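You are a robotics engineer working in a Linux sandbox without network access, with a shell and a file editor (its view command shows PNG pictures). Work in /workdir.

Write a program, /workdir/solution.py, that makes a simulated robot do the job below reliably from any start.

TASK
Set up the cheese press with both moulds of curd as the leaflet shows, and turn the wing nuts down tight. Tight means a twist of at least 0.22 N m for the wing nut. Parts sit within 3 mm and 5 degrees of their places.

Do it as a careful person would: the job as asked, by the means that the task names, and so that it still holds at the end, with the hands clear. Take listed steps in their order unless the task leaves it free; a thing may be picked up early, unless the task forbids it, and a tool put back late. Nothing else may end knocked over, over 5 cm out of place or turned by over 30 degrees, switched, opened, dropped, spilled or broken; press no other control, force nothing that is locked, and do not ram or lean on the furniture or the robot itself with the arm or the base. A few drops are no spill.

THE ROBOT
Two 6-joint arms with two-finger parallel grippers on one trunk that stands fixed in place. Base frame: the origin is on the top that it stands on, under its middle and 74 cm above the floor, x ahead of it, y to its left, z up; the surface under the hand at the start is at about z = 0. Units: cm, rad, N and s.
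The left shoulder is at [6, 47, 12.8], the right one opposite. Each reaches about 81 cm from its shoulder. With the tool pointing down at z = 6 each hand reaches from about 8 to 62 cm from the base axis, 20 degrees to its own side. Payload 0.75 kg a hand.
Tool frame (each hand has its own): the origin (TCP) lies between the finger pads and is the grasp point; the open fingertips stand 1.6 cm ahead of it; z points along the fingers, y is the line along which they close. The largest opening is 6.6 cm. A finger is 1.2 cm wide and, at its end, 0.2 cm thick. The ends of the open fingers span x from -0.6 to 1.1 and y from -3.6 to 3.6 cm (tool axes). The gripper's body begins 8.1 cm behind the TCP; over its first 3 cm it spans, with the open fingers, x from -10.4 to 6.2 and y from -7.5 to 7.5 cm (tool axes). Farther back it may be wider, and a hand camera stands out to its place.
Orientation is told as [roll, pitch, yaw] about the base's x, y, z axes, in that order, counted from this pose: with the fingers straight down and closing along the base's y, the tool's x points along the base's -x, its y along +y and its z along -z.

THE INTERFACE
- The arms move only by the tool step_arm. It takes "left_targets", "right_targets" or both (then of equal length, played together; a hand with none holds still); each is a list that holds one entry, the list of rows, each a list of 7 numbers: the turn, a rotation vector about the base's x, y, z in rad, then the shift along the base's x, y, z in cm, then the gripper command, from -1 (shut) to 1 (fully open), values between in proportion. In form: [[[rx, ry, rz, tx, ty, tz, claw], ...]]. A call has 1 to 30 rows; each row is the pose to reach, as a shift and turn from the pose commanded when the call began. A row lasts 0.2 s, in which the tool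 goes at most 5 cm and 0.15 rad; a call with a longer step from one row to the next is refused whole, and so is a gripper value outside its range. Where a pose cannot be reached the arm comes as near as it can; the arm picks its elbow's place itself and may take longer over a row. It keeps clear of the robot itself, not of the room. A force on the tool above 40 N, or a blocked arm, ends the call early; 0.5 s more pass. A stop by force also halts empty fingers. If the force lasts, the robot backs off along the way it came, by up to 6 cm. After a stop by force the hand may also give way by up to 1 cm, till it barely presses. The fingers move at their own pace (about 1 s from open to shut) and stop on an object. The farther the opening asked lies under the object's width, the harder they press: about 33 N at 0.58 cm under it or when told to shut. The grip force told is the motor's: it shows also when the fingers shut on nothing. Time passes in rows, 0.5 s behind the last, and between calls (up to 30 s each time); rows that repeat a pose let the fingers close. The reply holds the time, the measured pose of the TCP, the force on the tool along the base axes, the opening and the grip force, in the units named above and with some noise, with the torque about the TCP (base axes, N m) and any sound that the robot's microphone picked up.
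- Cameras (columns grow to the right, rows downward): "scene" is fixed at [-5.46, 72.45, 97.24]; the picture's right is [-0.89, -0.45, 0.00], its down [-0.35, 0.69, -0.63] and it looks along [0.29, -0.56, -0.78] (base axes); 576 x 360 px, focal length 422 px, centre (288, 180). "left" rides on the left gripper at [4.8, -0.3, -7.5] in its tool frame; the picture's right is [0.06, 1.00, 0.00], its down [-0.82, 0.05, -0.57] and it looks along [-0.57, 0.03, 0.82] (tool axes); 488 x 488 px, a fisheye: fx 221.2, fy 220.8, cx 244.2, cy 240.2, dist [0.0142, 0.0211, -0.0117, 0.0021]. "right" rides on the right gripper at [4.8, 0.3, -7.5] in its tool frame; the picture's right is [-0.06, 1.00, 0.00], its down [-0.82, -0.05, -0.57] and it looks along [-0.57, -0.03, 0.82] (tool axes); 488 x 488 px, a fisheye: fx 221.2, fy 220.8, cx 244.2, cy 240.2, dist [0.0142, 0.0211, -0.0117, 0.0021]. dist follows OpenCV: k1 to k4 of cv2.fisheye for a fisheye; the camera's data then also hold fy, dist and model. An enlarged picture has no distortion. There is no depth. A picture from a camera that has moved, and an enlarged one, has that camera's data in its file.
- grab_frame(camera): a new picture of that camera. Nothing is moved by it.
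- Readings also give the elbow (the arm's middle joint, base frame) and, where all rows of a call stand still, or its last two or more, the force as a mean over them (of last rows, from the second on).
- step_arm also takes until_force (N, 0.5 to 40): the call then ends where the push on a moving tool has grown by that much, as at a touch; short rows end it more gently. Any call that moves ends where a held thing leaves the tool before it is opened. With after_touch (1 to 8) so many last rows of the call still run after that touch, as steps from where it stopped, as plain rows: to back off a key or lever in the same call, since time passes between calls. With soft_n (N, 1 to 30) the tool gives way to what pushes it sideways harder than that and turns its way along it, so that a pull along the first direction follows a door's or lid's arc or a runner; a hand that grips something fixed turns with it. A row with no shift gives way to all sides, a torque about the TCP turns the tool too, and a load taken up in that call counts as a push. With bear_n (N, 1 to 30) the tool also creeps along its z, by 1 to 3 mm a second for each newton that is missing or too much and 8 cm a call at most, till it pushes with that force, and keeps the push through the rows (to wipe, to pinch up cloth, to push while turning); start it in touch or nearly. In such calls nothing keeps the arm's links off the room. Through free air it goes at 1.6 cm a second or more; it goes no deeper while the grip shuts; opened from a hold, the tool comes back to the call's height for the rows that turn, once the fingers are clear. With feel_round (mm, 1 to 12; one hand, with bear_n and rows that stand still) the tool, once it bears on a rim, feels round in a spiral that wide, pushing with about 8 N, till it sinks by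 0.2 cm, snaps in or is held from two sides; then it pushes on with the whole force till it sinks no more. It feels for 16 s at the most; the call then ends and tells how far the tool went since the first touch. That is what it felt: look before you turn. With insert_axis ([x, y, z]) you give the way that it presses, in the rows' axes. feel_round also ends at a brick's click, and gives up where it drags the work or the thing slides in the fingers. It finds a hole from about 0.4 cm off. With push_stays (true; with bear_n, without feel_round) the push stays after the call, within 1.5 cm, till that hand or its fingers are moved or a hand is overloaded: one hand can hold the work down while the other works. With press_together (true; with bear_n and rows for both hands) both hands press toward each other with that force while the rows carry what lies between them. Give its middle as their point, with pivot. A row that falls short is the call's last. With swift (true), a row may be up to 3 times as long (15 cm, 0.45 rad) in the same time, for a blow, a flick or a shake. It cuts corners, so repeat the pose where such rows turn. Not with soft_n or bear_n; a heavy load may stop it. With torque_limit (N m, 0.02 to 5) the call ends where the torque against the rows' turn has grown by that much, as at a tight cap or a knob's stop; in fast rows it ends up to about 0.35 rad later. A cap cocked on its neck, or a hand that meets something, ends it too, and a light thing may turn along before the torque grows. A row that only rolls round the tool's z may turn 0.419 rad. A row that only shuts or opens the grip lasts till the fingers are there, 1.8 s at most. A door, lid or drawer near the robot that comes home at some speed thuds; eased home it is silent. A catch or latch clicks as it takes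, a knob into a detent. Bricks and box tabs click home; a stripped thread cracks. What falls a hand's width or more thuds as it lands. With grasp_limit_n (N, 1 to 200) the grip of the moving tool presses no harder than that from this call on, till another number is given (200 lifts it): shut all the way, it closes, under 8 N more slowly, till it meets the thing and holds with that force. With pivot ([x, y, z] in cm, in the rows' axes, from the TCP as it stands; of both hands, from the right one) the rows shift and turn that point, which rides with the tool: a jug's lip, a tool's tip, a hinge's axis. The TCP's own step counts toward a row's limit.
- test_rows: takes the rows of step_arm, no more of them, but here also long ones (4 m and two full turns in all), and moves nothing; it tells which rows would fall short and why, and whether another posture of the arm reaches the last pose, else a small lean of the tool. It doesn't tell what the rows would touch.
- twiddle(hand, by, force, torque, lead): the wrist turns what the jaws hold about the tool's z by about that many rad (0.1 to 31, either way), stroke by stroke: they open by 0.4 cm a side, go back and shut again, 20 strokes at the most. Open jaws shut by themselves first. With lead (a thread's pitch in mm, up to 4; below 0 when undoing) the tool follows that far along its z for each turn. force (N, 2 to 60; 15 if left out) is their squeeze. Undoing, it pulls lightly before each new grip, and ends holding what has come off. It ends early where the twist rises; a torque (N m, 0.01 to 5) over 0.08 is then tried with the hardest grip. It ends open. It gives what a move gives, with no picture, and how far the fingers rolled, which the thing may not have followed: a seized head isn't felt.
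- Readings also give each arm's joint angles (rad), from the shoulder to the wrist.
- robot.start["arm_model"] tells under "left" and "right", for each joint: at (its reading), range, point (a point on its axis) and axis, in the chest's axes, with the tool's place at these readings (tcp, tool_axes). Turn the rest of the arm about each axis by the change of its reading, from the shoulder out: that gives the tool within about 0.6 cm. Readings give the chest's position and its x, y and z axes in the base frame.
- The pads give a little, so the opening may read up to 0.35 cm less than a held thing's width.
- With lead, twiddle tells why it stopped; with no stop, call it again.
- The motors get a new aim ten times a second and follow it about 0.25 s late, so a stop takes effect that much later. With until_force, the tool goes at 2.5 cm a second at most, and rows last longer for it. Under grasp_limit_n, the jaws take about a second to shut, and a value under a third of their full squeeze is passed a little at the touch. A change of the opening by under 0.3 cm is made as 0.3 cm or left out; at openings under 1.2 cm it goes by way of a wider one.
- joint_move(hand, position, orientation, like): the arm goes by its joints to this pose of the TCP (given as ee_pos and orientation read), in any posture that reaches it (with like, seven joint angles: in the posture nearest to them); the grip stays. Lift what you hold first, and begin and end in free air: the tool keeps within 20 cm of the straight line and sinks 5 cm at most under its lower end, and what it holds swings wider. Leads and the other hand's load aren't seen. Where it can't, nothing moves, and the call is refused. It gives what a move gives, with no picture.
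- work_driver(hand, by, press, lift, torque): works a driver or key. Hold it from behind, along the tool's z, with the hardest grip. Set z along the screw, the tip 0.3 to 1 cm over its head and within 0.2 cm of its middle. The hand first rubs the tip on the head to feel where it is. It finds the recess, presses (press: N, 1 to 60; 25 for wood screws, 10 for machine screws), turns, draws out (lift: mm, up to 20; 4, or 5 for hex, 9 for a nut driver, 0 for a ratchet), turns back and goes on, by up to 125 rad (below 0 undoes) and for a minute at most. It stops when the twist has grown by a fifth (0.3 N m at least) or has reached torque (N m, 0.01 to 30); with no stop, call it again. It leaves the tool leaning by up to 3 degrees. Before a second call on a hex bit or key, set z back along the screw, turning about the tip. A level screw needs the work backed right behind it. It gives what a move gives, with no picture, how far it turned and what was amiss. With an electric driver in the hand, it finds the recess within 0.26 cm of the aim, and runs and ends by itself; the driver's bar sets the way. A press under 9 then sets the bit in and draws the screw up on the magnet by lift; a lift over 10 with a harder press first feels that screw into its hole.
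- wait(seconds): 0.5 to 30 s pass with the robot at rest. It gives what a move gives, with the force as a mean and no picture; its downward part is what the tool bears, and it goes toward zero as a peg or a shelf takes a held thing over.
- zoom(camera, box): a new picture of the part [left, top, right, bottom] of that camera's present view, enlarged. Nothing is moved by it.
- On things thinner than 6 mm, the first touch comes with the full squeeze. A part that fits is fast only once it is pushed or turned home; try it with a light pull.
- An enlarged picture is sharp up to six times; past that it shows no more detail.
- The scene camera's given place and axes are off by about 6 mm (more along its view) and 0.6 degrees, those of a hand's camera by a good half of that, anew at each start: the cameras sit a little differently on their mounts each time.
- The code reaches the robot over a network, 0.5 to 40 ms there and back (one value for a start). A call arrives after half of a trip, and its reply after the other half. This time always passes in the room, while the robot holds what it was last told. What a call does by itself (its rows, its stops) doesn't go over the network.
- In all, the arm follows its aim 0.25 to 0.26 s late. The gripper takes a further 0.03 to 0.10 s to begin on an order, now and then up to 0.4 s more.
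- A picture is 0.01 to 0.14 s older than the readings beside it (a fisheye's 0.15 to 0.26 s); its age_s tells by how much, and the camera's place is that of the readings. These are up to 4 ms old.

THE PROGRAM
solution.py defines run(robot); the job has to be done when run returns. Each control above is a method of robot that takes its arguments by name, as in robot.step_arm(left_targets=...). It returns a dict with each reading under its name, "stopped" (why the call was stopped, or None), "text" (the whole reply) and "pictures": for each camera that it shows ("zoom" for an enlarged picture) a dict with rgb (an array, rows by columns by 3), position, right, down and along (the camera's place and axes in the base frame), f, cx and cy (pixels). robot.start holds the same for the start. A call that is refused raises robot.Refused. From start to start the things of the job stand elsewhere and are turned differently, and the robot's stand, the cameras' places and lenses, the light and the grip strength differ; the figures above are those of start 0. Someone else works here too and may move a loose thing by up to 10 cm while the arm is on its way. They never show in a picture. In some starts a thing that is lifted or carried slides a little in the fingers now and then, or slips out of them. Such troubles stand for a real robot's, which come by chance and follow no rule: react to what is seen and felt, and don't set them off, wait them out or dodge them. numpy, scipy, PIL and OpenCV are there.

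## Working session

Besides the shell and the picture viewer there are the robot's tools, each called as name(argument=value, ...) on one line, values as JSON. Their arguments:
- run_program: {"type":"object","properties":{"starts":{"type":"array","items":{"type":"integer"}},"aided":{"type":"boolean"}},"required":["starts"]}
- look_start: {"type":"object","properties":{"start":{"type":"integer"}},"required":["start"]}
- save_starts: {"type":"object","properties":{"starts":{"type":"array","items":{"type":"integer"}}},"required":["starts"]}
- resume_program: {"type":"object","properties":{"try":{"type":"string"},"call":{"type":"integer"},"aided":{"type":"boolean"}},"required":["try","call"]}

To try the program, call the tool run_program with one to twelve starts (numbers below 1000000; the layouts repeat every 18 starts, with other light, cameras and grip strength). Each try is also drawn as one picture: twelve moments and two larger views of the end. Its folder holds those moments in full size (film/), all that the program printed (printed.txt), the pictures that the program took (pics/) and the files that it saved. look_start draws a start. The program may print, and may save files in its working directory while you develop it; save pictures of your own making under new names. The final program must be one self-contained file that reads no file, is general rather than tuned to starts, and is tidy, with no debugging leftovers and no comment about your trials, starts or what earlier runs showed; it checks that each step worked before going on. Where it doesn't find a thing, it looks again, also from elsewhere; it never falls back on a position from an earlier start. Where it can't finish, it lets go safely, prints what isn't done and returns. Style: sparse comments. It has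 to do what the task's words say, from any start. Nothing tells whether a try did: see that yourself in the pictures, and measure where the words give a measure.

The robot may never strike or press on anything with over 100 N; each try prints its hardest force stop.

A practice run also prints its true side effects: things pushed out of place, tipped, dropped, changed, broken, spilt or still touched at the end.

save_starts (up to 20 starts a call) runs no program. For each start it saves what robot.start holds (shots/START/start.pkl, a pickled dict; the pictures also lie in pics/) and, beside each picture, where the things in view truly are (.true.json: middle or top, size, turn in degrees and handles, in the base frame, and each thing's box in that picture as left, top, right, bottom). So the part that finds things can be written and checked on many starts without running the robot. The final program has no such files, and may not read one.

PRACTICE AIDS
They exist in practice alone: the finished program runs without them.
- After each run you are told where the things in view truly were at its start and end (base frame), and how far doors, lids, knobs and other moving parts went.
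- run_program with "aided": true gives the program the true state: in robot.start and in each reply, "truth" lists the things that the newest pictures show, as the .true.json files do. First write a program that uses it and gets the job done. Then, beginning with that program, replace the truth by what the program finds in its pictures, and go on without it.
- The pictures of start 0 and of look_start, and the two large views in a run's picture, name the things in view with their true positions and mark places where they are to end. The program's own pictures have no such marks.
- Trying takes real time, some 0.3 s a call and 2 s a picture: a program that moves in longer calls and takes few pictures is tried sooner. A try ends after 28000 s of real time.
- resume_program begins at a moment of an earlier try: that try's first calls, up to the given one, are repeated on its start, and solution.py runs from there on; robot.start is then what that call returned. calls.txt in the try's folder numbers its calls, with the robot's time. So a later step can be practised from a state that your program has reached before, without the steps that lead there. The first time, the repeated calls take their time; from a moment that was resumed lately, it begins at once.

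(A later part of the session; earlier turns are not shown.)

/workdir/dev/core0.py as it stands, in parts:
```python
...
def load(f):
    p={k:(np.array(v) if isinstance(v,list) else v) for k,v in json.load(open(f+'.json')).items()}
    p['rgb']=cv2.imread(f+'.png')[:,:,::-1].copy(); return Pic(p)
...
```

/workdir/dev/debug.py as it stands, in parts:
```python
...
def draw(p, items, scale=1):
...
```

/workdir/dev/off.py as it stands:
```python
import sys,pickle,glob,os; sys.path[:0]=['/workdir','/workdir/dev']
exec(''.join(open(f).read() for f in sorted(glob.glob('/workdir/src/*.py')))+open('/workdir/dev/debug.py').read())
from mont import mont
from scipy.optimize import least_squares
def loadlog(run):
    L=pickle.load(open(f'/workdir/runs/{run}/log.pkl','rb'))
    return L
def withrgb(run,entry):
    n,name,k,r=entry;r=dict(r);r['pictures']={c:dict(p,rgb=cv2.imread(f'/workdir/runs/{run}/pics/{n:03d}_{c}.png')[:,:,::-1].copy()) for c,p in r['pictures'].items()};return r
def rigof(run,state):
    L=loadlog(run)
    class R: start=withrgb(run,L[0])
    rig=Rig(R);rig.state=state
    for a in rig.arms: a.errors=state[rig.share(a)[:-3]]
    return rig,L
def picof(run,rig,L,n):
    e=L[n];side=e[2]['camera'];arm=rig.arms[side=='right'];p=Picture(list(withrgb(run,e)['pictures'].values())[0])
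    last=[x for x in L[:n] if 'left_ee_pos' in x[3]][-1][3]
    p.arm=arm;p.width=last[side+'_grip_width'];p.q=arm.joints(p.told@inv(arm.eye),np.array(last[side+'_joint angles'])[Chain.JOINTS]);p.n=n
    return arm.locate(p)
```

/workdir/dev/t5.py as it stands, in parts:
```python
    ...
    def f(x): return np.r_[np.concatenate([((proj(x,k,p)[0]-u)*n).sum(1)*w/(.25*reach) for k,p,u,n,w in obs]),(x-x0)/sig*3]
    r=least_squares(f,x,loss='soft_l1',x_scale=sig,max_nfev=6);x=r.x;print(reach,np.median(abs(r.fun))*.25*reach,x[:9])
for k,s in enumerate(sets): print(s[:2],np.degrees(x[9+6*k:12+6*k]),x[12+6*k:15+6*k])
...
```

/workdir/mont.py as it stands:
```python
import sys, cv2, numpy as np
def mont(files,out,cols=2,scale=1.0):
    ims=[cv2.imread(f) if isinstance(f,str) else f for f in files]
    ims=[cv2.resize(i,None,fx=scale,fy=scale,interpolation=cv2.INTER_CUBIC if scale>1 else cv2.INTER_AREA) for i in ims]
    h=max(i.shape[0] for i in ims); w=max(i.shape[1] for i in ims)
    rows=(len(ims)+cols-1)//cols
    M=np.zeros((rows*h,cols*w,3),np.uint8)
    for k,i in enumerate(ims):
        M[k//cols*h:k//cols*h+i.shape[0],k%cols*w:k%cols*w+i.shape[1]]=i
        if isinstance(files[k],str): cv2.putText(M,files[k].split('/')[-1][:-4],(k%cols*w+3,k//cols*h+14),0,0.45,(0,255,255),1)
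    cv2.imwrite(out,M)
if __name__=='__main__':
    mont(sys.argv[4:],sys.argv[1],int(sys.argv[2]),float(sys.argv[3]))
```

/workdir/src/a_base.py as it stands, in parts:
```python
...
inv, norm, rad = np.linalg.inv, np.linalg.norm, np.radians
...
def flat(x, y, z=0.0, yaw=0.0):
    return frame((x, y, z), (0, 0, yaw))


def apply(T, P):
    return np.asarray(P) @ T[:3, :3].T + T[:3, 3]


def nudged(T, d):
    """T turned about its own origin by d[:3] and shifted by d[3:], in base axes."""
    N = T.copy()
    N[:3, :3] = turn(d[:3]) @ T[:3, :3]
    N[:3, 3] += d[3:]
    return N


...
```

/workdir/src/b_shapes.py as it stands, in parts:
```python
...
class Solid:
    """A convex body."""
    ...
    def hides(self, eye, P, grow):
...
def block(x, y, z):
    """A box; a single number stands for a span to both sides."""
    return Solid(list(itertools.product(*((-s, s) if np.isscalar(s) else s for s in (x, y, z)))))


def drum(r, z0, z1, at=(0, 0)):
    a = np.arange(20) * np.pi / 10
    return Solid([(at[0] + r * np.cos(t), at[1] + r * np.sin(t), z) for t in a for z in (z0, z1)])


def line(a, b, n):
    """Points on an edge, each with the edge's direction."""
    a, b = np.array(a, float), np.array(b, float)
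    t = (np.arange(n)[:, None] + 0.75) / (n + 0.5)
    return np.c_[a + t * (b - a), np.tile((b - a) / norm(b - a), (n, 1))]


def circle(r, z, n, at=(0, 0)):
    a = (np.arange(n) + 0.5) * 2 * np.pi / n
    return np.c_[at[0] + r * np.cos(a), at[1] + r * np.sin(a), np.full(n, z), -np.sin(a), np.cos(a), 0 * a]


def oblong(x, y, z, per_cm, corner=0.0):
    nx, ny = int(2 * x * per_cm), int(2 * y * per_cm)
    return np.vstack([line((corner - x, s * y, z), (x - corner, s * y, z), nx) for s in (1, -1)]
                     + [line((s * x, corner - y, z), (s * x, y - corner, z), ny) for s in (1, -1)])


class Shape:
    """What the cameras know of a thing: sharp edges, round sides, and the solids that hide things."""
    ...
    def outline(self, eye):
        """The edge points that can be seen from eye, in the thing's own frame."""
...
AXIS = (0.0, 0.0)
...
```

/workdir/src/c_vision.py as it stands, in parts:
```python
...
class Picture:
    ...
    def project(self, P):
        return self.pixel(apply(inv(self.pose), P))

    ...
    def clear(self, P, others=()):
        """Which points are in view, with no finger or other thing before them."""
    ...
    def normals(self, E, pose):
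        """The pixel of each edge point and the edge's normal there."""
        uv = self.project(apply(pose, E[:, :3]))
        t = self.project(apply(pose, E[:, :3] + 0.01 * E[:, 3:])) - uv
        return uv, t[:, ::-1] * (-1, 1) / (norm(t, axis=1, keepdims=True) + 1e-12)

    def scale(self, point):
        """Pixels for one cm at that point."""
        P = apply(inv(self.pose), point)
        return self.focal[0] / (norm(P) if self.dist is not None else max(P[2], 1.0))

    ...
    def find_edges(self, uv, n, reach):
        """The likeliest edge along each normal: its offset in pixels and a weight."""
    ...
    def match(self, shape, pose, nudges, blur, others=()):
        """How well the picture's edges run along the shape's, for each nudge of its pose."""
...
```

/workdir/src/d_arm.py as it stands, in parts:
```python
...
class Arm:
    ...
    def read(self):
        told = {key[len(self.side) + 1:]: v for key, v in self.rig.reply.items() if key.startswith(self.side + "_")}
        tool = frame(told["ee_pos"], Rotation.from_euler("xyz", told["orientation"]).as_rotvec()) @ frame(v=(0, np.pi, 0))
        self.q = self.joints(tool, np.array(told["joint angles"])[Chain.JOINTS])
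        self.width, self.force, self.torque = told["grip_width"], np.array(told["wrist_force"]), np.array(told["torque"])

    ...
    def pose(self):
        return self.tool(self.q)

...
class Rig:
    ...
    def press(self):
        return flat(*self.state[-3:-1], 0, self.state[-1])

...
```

View /workdir/tmp/a.png

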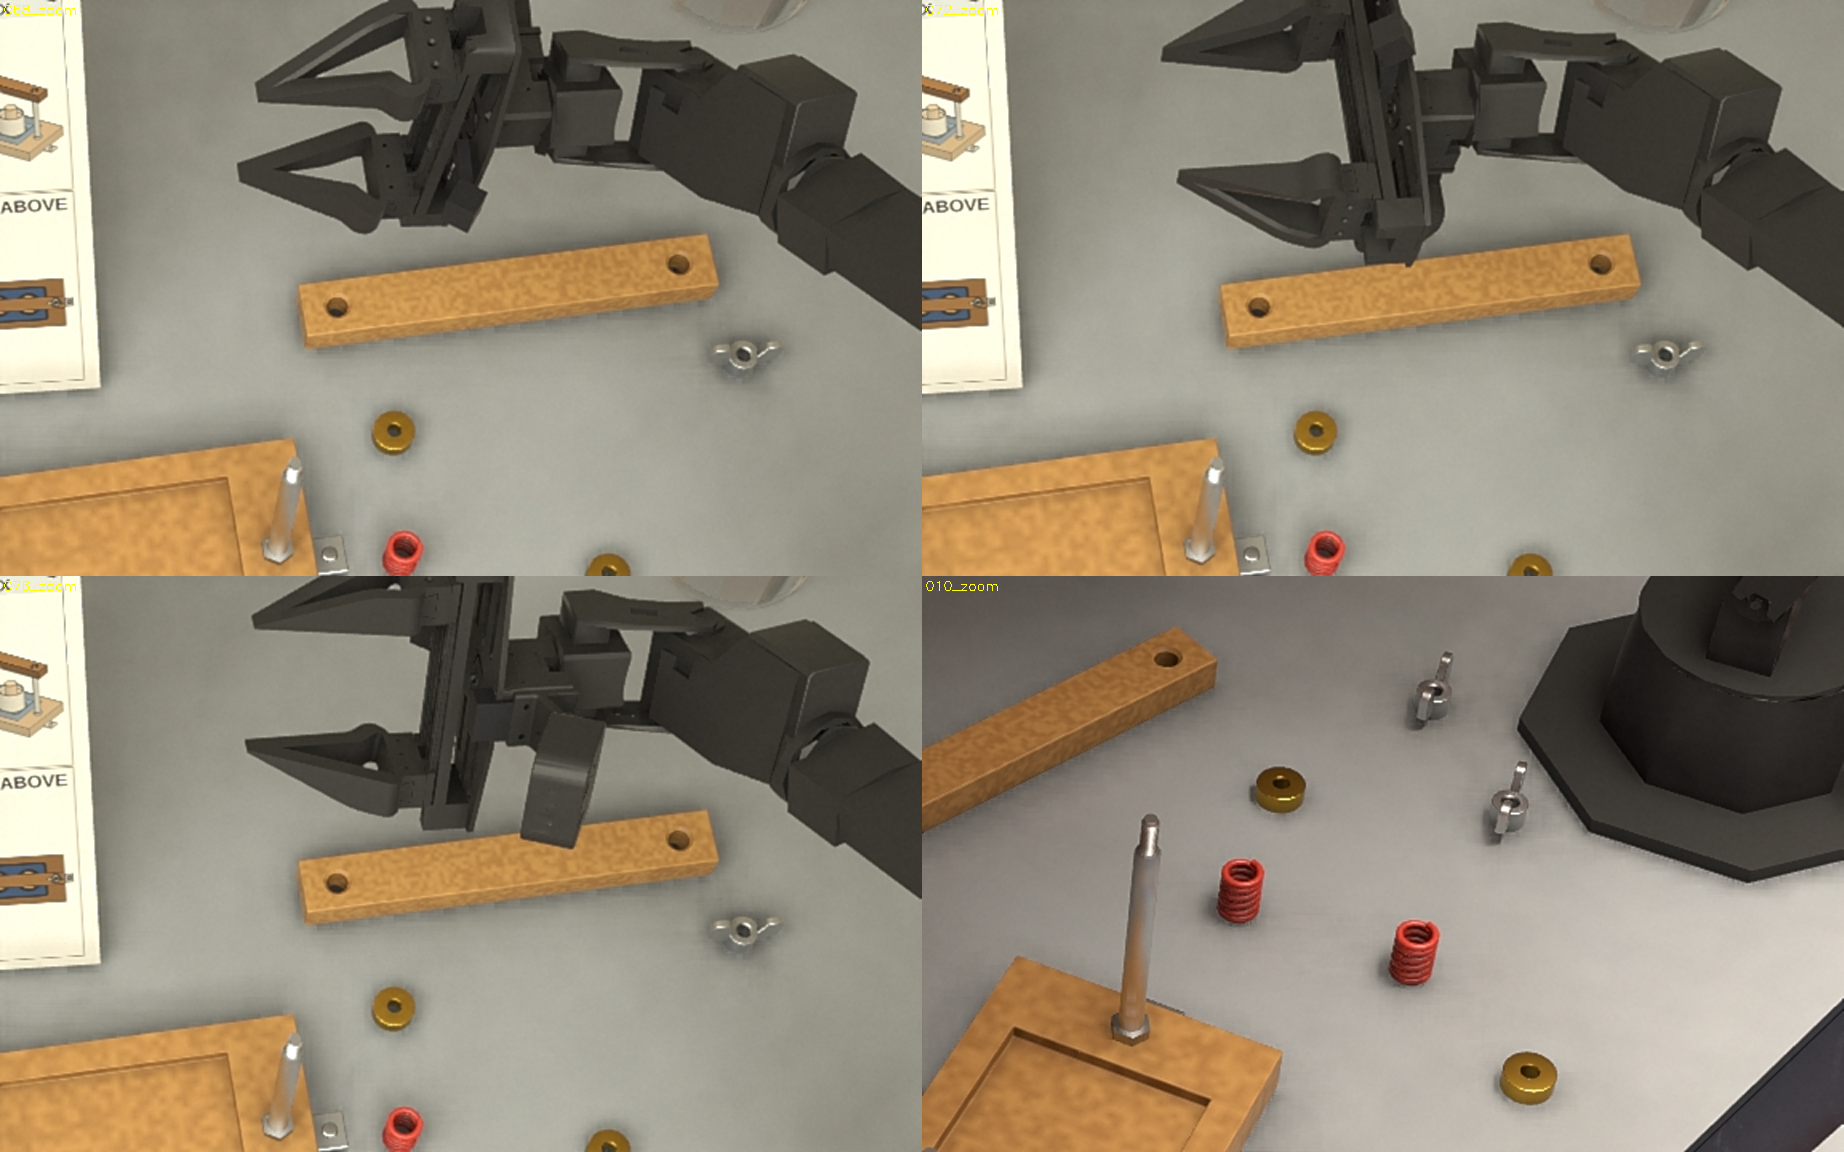

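```bash
cd /workdir && ls runs/006_start7/pics/*.png | xargs -n1 basename | tr '\n' ' '; sed -n '66,80p' runs/006_start7/calls.txt; wc -l runs/006_start7/calls.txt
```

```text
000_left.png 000_right.png 000_scene.png 002_zoom.png 012_right.png 014_right.png 017_right.png 019_right.png 021_right.png 024_right.png 026_right.png 038_zoom.png 053_zoom.png 070_zoom.png 079_zoom.png 083_zoom.png 085_zoom.png 088_zoom.png 090_zoom.png 093_zoom.png 098_zoom.png 100_zoom.png 103_zoom.png 105_zoom.png 108_zoom.png 113_zoom.png 115_zoom.png 118_zoom.png 120_zoom.png 123_zoom.png 127_zoom.png 130_zoom.png 132_zoom.png 135_zoom.png 137_zoom.png 142_zoom.png 151_left.png 153_left.png 156_left.png 158_left.png 160_left.png 162_left.png 164_left.png 178_zoom.png 192_zoom.png 205_zoom.png 216_zoom.png 219_zoom.png 222_zoom.png 224_zoom.png 226_zoom.png 229_zoom.png 233_zoom.png 235_zoom.png 238_zoom.png 240_zoom.png 242_zoom.png 247_zoom.png 249_zoom.png 251_zoom.png 253_zoom.png 256_zoom.png 261_zoom.png 263_zoom.png 266_zoom.png 268_zoom.png 270_zoom.png 66 75.7 s step_arm
67 75.7 s zoom
68 79.4 s step_arm
69 80.7 s step_arm
70 80.7 s zoom
71 84.0 s step_arm
72 84.0 s zoom
73 90.0 s step_arm
74 90.0 s zoom
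75 94.3 s step_arm
76 94.3 s zoom
77 98.8 s step_arm
78 98.8 s zoom
79 104.0 s step_arm
80 105.3 s step_arm
236 runs/006_start7/calls.txt
```

```bash
cd /workdir && python3 - <<'E'
s=open('dev/off.py').read()
s=s.replace("""    return L
def withrgb""","""    files=sorted((f for f in glob.glob(f'/workdir/runs/{run}/pics/*.png') if not os.path.basename(f).startswith('000_')),key=lambda f:int(os.path.basename(f).split('_')[0]))
    for e,f in zip([e for e in L[1:] if e[3]['pictures']],files): FILES[run,e[0]]=f
    return L
FILES={}
def withrgb""").replace("cv2.imread(f'/workdir/runs/{run}/pics/{n:03d}_{c}.png')","cv2.imread(FILES[run,n] if n else f'/workdir/runs/{run}/pics/000_{c}.png')")
open('dev/off.py','w').write(s)
E
python3 - <<'E'
exec(open('/workdir/dev/off.py').read())
run='006_start7';st,V=pickle.load(open('/workdir/runs/006_start7/views.pkl','rb'));L=loadlog(run)
mont([FILES[run,v[1]] for v in V if v[0] in('press spring','spring collar','wing nut','whey pan','cheese mould','follower')],'/workdir/tmp/a.png',8,.5)
E
```

```text
(no output)
```

View /workdir/tmp/a.png

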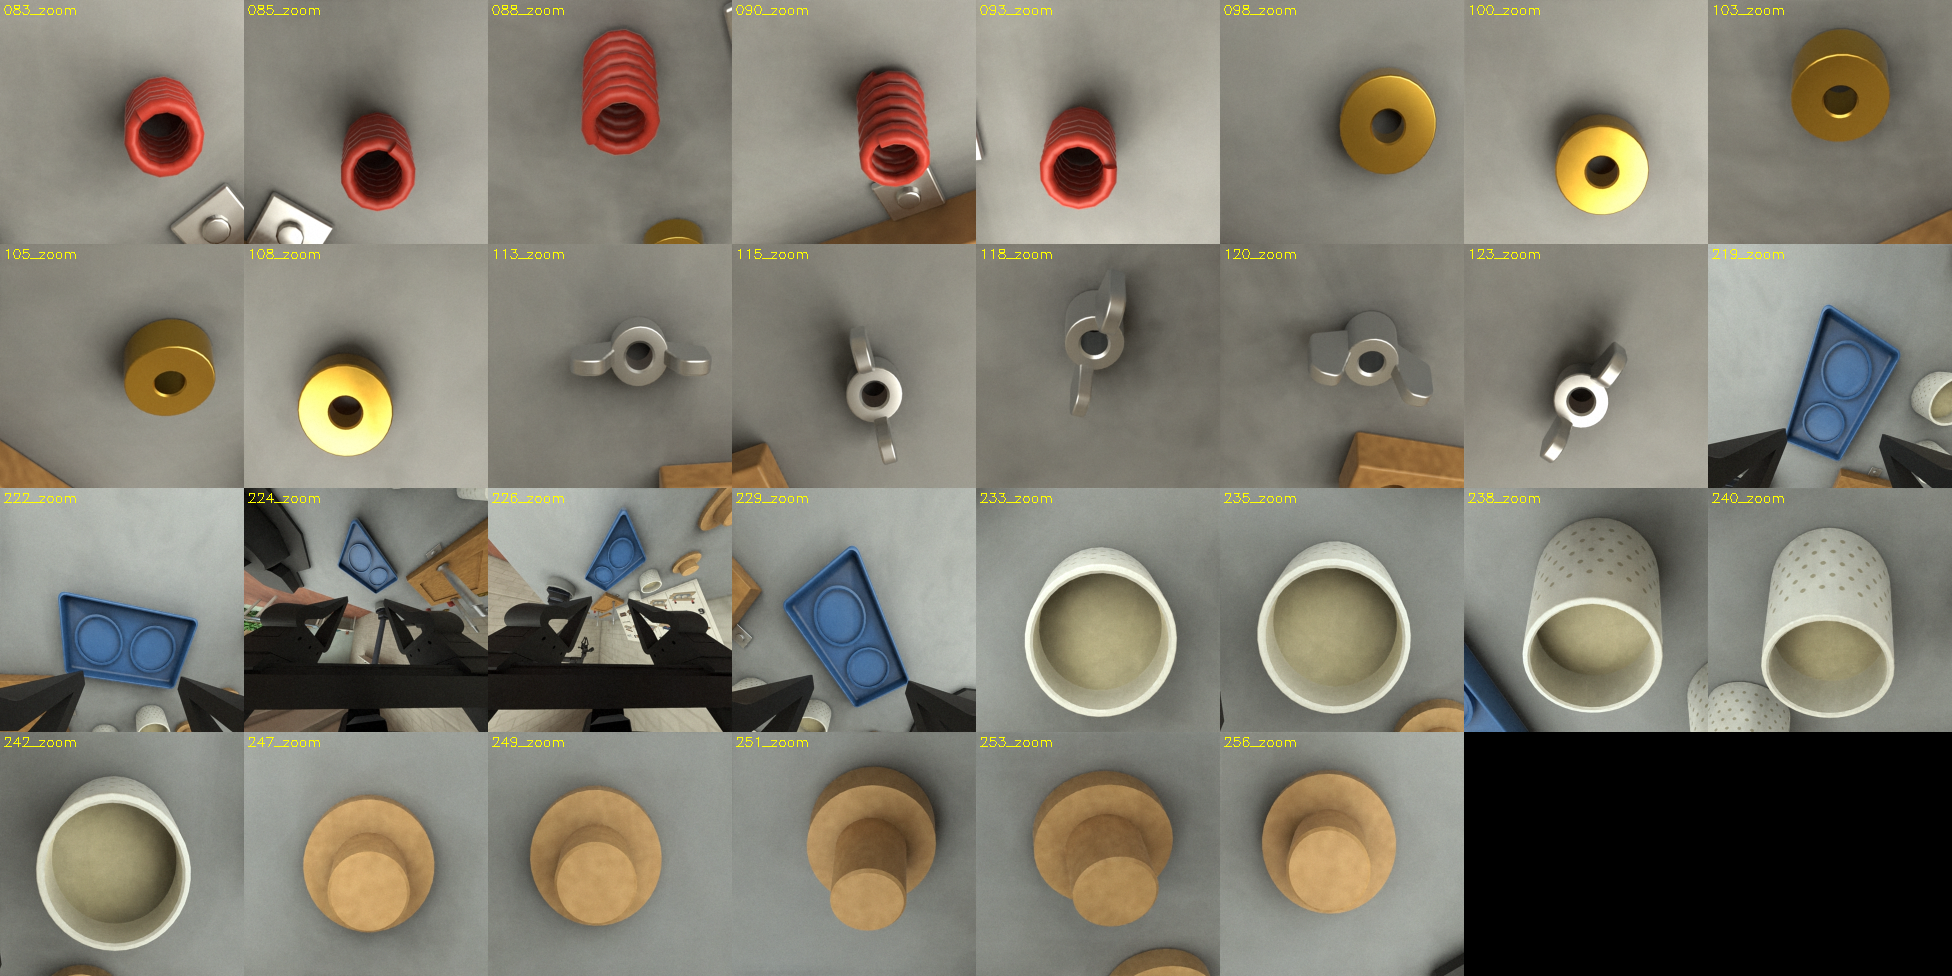

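```bash
cd /workdir && cat > dev/t6.py <<'E'
exec(open('/workdir/dev/off.py').read())
run='006_start7';st,V=pickle.load(open('/workdir/runs/006_start7/views.pkl','rb'));rig,L=rigof(run,st)
def spring(ro,ri,zt,zb): return Shape([circle(ro,zt,28),circle(ri,zt,16),circle(ro,zb,20)],[drum(ro,zb,zt)],[(AXIS,ro,zb+.2,zt-.2,8)])
def collar(ro,ri,zt,zb): return Shape([circle(ro,zt,32),circle(ri,zt,14),circle(ro,zb,24)],[drum(ro,zb,zt)],[(AXIS,ro,zb,zt,2)])
def mould(ro,ri,zt,rb,zb,rs): return Shape([circle(ro,zt,40),circle(ri,zt,32),circle(rb,zb,32)],[drum(rs-.03,zb,zt)],[(AXIS,rs,zb+.4,zt-.4,8)])
def curd(r,z): return Shape([circle(r,z,40)],[])
def follower(ro,zd,rk,zk,rb,rs): return Shape([circle(ro,zd,40),circle(rk,zk,28),circle(rb,.03,32)],[drum(rb,0,zd),drum(rs,zd,zk)],[(AXIS,rs,zd+.3,zk-.2,6)])
def bar(x,y,zt,h,r,zh,zb): return Shape([oblong(x,y,zt,1.5,.2),oblong(x,y,zb,1.,.2),circle(r,zh,12,(h,0)),circle(r,zh,12,(-h,0))],[block(x,y,(zb,zh))])
def pan(x,y,zt,xb,yb,c,r,zr,r2): return Shape([oblong(x,y,zt,1.5,.6),oblong(xb,yb,.05,1,.6)]+[circle(a,zr,24,(s*c,0)) for s in(1,-1) for a in(r,r2)],[block(xb,(yb-.3,yb),(0,zt)),block(xb,(-yb,.3-yb),(0,zt)),block((xb-.3,xb),yb,(0,zt)),block((-xb,.3-xb),yb,(0,zt)),block(xb,yb,(0,.3))])
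def nut(r,zh,ri,t,x1,x2,x3,z1,z2,z3,x0,z0):
    pts=[(x0,zh),(x1,z1),(x2,z1),(x3,z2),(x3,z3),(r,z0)];E=[circle(r,zh,20),circle(ri,zh,14),circle(r,.03,16)];S=[drum(r,0,zh)]
    for s in(1,-1):
        S.append(Solid([(s*x,y,z) for x,z in pts for y in(t,-t)]))
        for y in(t,-t): E+=[line((s*a[0],y,a[1]),(s*b[0],y,b[1]),n) for a,b,n in zip(pts,pts[1:],(4,2,1,3,4))]
    return Shape(E,S,[(AXIS,r,0,zh,2)])
def rod(r,rs,zs,zt,rt,rsh): return Shape([circle(rt,zt,14),circle(rsh,zs,18)],[drum(r-.02,2,zs),drum(rs-.01,zs,zt-.15)],[(AXIS,r,9,zs-.3,10),(AXIS,rs,zs+.3,zt-.3,5)])
SET={'spring':('press spring',spring,[1.05,.68,2.8,.2]),'collar':('spring collar',collar,[1.3,.44,.97,.03]),'mould':('cheese mould',mould,[2.9,2.65,5.2,2.85,.05,2.9]),
'follower':('follower',follower,[2.5,1.2,1.3,4,2.45,1.3]),'bar':('press bar',bar,[13,1.8,1.95,10.8,.7,1.85,.05]),'pan':('whey pan',pan,[8.5,5,2.35,8.45,4.95,3.8,3,.8,3.3]),
'nut':('wing nut',nut,[.9,1.1,.42,.22,1.2,1.9,2.2,2.45,2.1,1.3,.7,.4]),'rod':('rod',rod,[.585,.395,13.8,15.65,.28,.5])}
for key in sys.argv[1:]:
    name,make,v0=SET[key];v0=np.array(v0,float);nv=len(v0)
    W=[v for v in V if v[0]==name];pics=[picof(run,rig,L,v[1]) for v in W]
    poses=[]
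    for v,p in zip(W,pics):
        T=flat(*v[5]['centre'][:2],0,rad(v[5]['yaw'])) if key!='rod' else rig.press@flat(10.8*p.arm.sign,0)
        g=np.array([(0,0,a,x,y,0) for x in np.arange(-2,2,.1) for y in np.arange(-2,2,.1) for a in ((0,) if key not in('bar','pan','nut') else (-.03,0,.03))])
        m=p.match(make(*v0),T,g,p.scale(T[:3,3])*.08);poses.append(nudged(T,g[m.argmax()]));print(key,p.n,'match %.2f'%m.max(),g[m.argmax()][2:5])
    x=np.r_[v0,np.zeros(6*len(pics))];x0=x.copy();sig=np.r_[[.3]*nv,np.tile([.003,.003,.03,.3,.3,.06],len(pics))]
    for reach in(7,5,4,3,2.5,2):
        obs=[];sh=make(*x[:nv])
        for k,p in enumerate(pics):
            T=nudged(poses[k],x[nv+6*k:nv+6*k+6]);eye=apply(inv(T),p.pose[:3,3])
            solids,sh.solids=sh.solids,[];A=sh.outline(eye);sh.solids=solids
            ok=p.clear(apply(T,A[:,:3]))
            for so in solids: ok&=~so.hides(eye,A[:,:3],-.03)
            uv,n=p.normals(A[ok],T);o,w=p.find_edges(uv,n,reach);obs.append((eye,ok,uv+n*o[:,None],n,w))
        def f(x):
            sh=make(*x[:nv]);sh.solids=[];R=[]
            for k,(p,(eye,ok,u,n,w)) in enumerate(zip(pics,obs)):
                R.append(((p.project(apply(nudged(poses[k],x[nv+6*k:nv+6*k+6]),sh.outline(eye)[ok,:3]))-u)*n).sum(1)*w/(.35*reach))
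            return np.concatenate(R+[(x-x0)/sig])
        r=least_squares(f,x,loss='soft_l1',x_scale=sig,max_nfev=4,diff_step=None);x=r.x
    print(key,np.round(x[:nv],3).tolist(),'med',np.median(abs(r.fun))*.7);print(x[nv:].reshape(-1,6)[:,3:]+[T[:3,3] for T in poses])
    sh=make(*x[:nv]);mont([draw(p,[(sh,nudged(poses[k],x[nv+6*k:nv+6*k+6]))]) for k,p in enumerate(pics)],f'/workdir/tmp/{key}.png',len(pics) if key!='rod' else 4)
E
python3 dev/t6.py spring collar nut mould follower | grep -v match; python3 mont.py tmp/a.png 1 .8 tmp/{spring,collar,nut,mould,follower}.png
```

```text
spring [1.047, 0.674, 2.62, 0.208] med 0.4672834504804403
[[ 23.92 -23.63  -0.03]
 [ 24.08 -23.7    0.12]
 [ 23.94 -23.58  -0.24]
 [ 23.75 -23.91  -0.03]
 [ 24.14 -23.63   0.13]]
collar [1.242, 0.471, 0.981, -0.021] med 0.3323998456307772
[[ 32.09 -24.74   0.04]
 [ 32.22 -24.7   -0.11]
 [ 31.94 -24.47   0.11]
 [ 31.92 -24.92  -0.09]
 [ 32.3  -24.68   0.01]]
nut [0.914, 1.233, 0.417, 0.214, 1.16, 1.869, 2.127, 2.409, 2.091, 0.877, 0.778, 0.275] med 0.3847422435494299
[[ 33.53 -46.85   0.02]
 [ 33.7  -46.96   0.01]
 [ 33.65 -46.61   0.01]
 [ 33.4  -46.98  -0.18]
 [ 33.8  -46.94   0.01]]
mould [2.833, 2.641, 5.094, 2.848, 0.151, 2.857] med 0.155364728467813
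[[26.72 24.68 -0.06]
 [26.63 24.49  0.03]
 [27.04 24.86 -0.  ]
 [26.52 24.64  0.01]
 [26.77 24.49  0.  ]]
follower [2.487, 1.092, 1.372, 3.737, 2.491, 1.381] med 0.23471304503038828
[[22.44 37.87 -0.13]
 [22.45 37.75 -0.02]
 [22.63 38.04  0.04]
 [22.42 37.97  0.09]
 [22.52 37.75  0.  ]]
```

View /workdir/tmp/a.png

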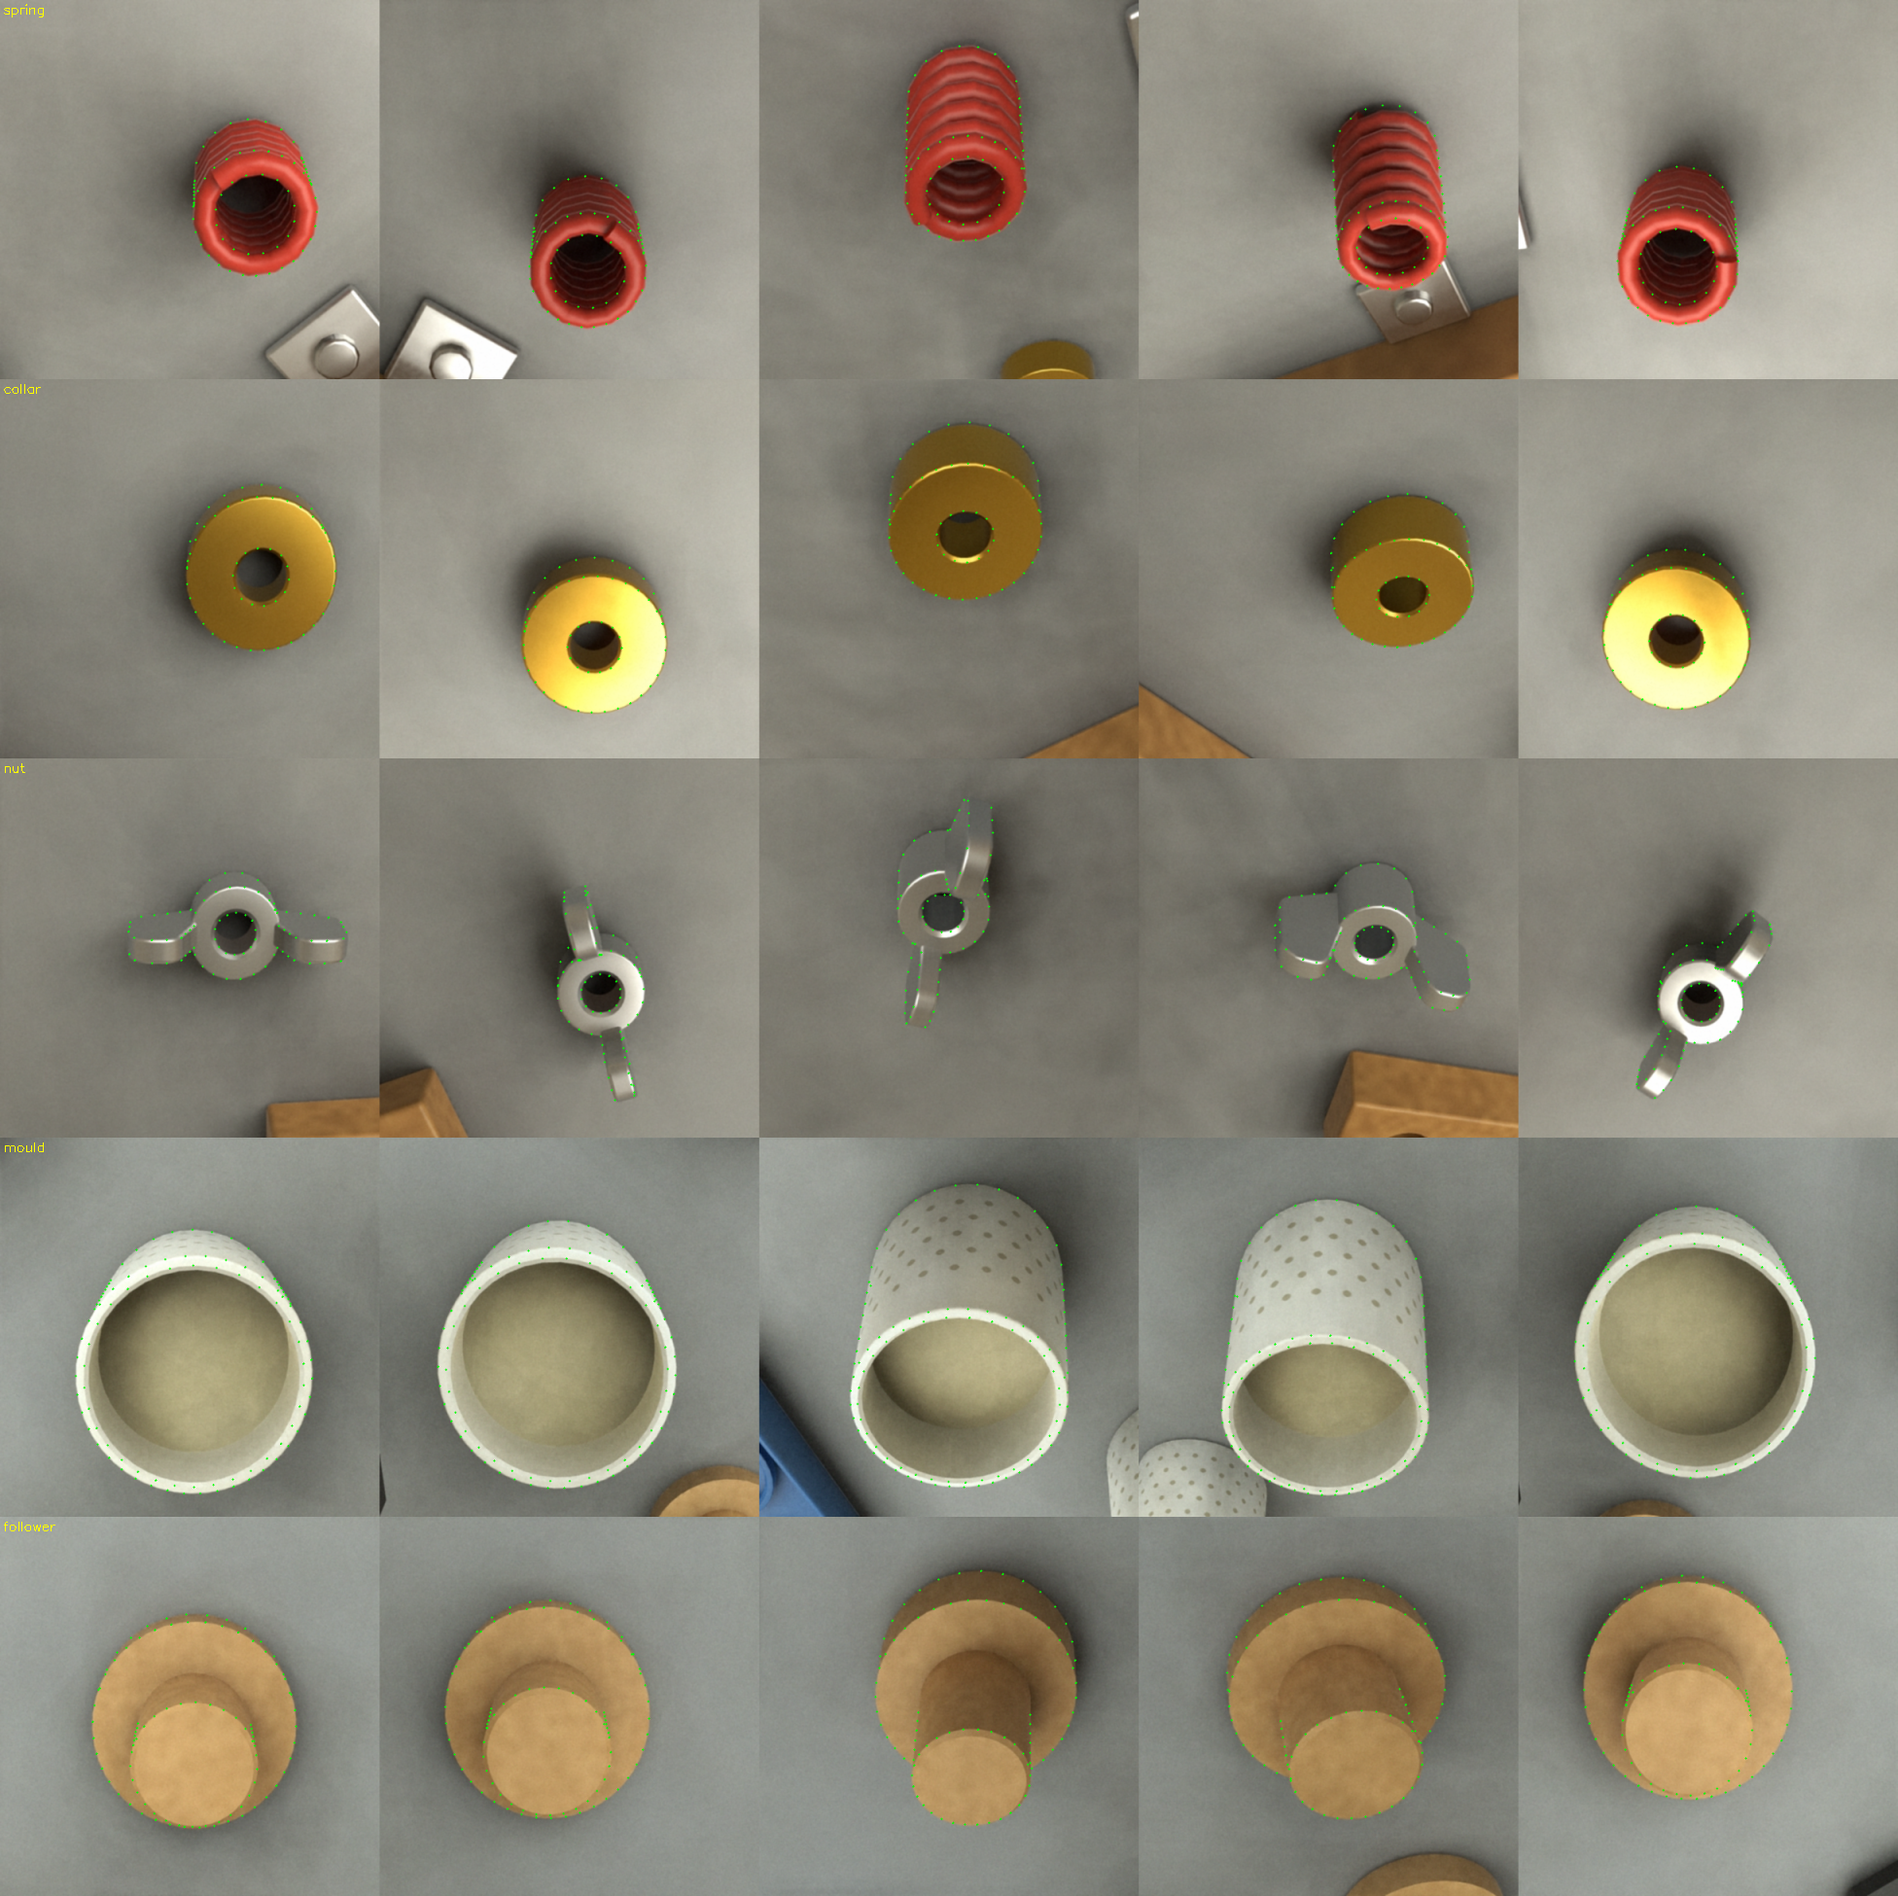

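```bash
cd /workdir && python3 - <<'E'
s=open('dev/t6.py').read()
s=s.replace("x=np.r_[v0,np.zeros(6*len(pics))];x0=x.copy();sig=np.r_[[.3]*nv,np.tile([.003,.003,.03,.3,.3,.06],len(pics))]",
"x=np.r_[v0,np.zeros(6*len(pics))];x0=x.copy();sig=np.r_[[.3]*nv,np.tile([.003,.003,.03,1,1,1],len(pics))];P0=np.array([T[:3,3] for T in poses])")
s=s.replace("return np.concatenate(R+[(x-x0)/sig])","Q=P0+x[nv:].reshape(-1,6)[:,3:];Q=Q-Q.mean(0)\n            if key in('rod','press'): Q=Q*[0,0,1]\n            return np.concatenate(R+[(x-x0)/sig,np.repeat(Q.ravel()/.05,6)])")
s=s.replace("for reach in(7,5,4,3,2.5,2):","for reach in(8,7,6,5,4,3,2.5,2):").replace("max_nfev=4","max_nfev=6")
s=s.replace("[2.5,1.2,1.3,4,2.45,1.3]","[2.5,1.1,1.4,3.9,2.5,1.4]")
s=s.replace("for key in sys.argv[1:]:","""def press(x,y,zt,xr,yr,c,zs,ztip):
    R=((c,0),(-c,0))
    return Shape([oblong(x,y,zt,1.3,.2),oblong(x,y,0,1.3,.2),oblong(xr,yr,zt,.9)]+[circle(.28,ztip,10,at) for at in R],[block(x,y,(0,zt))]+[drum(.57,zt,zs,at) for at in R],[(at,.585,4,zs-.2,14) for at in R]+[(at,.395,zs+.4,ztip-.3,4) for at in R])
SET['press']=('press',press,[13,7,2.3,8.65,5.15,10.8,14.1,15.95])
V+=[('press',e[0]) for e in L if e[1]=='grab_frame']
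for key in sys.argv[1:]:""")
s=s.replace("if key!='rod' else rig.press@flat(10.8*p.arm.sign,0)","if key not in('rod','press') else rig.press@flat(10.8*p.arm.sign,0) if key=='rod' else rig.press@flat(0,0,-.3)")
s=s.replace("poses.append(nudged(T,g[m.argmax()]))","poses.append(nudged(T,g[m.argmax()]*(key not in('press','rod'))))").replace("for reach in(8,7,6,5,4,3,2.5,2):","for reach in((8,7,6,5,4,3,2.5,2) if key not in('press','rod') else (3,2.5,2,2,1.5,1.5) if key=='press' else (20,16,12,10,8,6,4,3,2)):").replace("len(pics) if key!='rod' else 4","len(pics) if len(pics)<6 else 4")
open('dev/t6.py','w').write(s)
E
python3 dev/t6.py spring collar nut mould follower bar pan press rod| grep -v match; python3 mont.py tmp/a.png 1 .8 tmp/{bar,pan,rod}.png
```

```text
spring [1.072, 0.686, 2.576, 0.226] med 0.4373394372044904
[[ 23.96 -23.56  -0.31]
 [ 24.   -23.58  -0.25]
 [ 24.   -23.6   -0.3 ]
 [ 23.88 -23.56  -0.33]
 [ 23.99 -23.59  -0.26]]
collar [1.276, 0.485, 0.963, -0.071] med 0.32365977424810366
[[ 32.17 -24.65  -0.36]
 [ 32.19 -24.59  -0.36]
 [ 32.17 -24.63  -0.24]
 [ 32.08 -24.63  -0.39]
 [ 32.15 -24.6   -0.42]]
nut [0.938, 1.268, 0.428, 0.222, 1.181, 1.936, 2.182, 2.456, 2.144, 0.907, 0.8, 0.281] med 0.3782776050834755
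[[ 33.65 -46.83  -0.46]
 [ 33.73 -46.82  -0.45]
 [ 33.71 -46.88  -0.41]
 [ 33.66 -46.89  -0.53]
 [ 33.72 -46.81  -0.46]]
mould [2.907, 2.708, 5.032, 2.927, -0.047, 2.934] med 0.20463733075699558
[[26.81 24.6  -0.32]
 [26.76 24.54 -0.32]
 [26.89 24.59 -0.29]
 [26.81 24.48 -0.24]
 [26.79 24.62 -0.33]]
follower [2.531, 1.114, 1.409, 3.827, 2.532, 1.404] med 0.13462122136009844
[[22.49 37.84 -0.33]
 [22.5  37.81 -0.33]
 [22.6  37.83 -0.29]
 [22.6  37.84 -0.28]
 [22.51 37.83 -0.33]]Traceback (most recent call last):
  File "/workdir/dev/t6.py", line 49, in <module>
    r=least_squares(f,x,loss='soft_l1',x_scale=sig,max_nfev=6,diff_step=None);x=r.x
    return func(*args, **kwargs)
    result = trf(vector_fun.fun, vector_fun.jac, x0, f0, J0, lb, ub, ftol, xtol,
                 gtol, max_nfev, x_scale, loss_function, tr_solver,
                 tr_options.copy(), verbose, callback=callback_wrapped)
    return trf_no_bounds(
        fun, jac, x0, f0, J0, ftol, xtol, gtol, max_nfev, x_scale,
        loss_function, tr_solver, tr_options, verbose, callback=callback)
    f_new = fun(x_new)
    self._update_fun()
    ~~~~~~~~~~~~~~~~^^
    self.f = self.fun_wrapped(xp_copy(self.x))
             ~~~~~~~~~~~~~~~~^^^^^^^^^^^^^^^^^
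    return np.atleast_1d(self.fun(x))
                         ~~~~~~~~^^^
    return self.f(x, *self.args, **self.kwargs)
           ~~~~~~^^^^^^^^^^^^^^^^^^^^^^^^^^^^^^
  File "/workdir/dev/t6.py", line 45, in f
    R.append(((p.project(apply(nudged(poses[k],x[nv+6*k:nv+6*k+6]),sh.outline(eye)[ok,:3]))-u)*n).sum(1)*w/(.35*reach))
                                                                   ~~~~~~~~~~~~~~~^^^^^^^
IndexError: boolean index did not match indexed array along axis 0; size of axis is 174 but size of corresponding boolean axis is 170
[ WARN:0@0.010] global loadsave.cpp:275 findDecoder imread_('tmp/bar.png'): can't open/read file: check file path/integrity
[ WARN:0@0.010] global loadsave.cpp:275 findDecoder imread_('tmp/pan.png'): can't open/read file: check file path/integrity
[ WARN:0@0.010] global loadsave.cpp:275 findDecoder imread_('tmp/rod.png'): can't open/read file: check file path/integrity
Traceback (most recent call last):
  File "/workdir/mont.py", line 13, in <module>
    mont(sys.argv[4:],sys.argv[1],int(sys.argv[2]),float(sys.argv[3]))
    ~~~~^^^^^^^^^^^^^^^^^^^^^^^^^^^^^^^^^^^^^^^^^^^^^^^^^^^^^^^^^^^^^^
  File "/workdir/mont.py", line 4, in mont
    ims=[cv2.resize(i,None,fx=scale,fy=scale,interpolation=cv2.INTER_CUBIC if scale>1 else cv2.INTER_AREA) for i in ims]
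         ~~~~~~~~~~^^^^^^^^^^^^^^^^^^^^^^^^^^^^^^^^^^^^^^^^^^^^^^^^^^^^^^^^^^^^^^^^^^^^^^^^^^^^^^^^^^^^^^^
cv2.error: OpenCV(4.12.0) /io/opencv/modules/imgproc/src/resize.cpp:4208: error: (-215:Assertion failed) !ssize.empty() in function 'resize'
```

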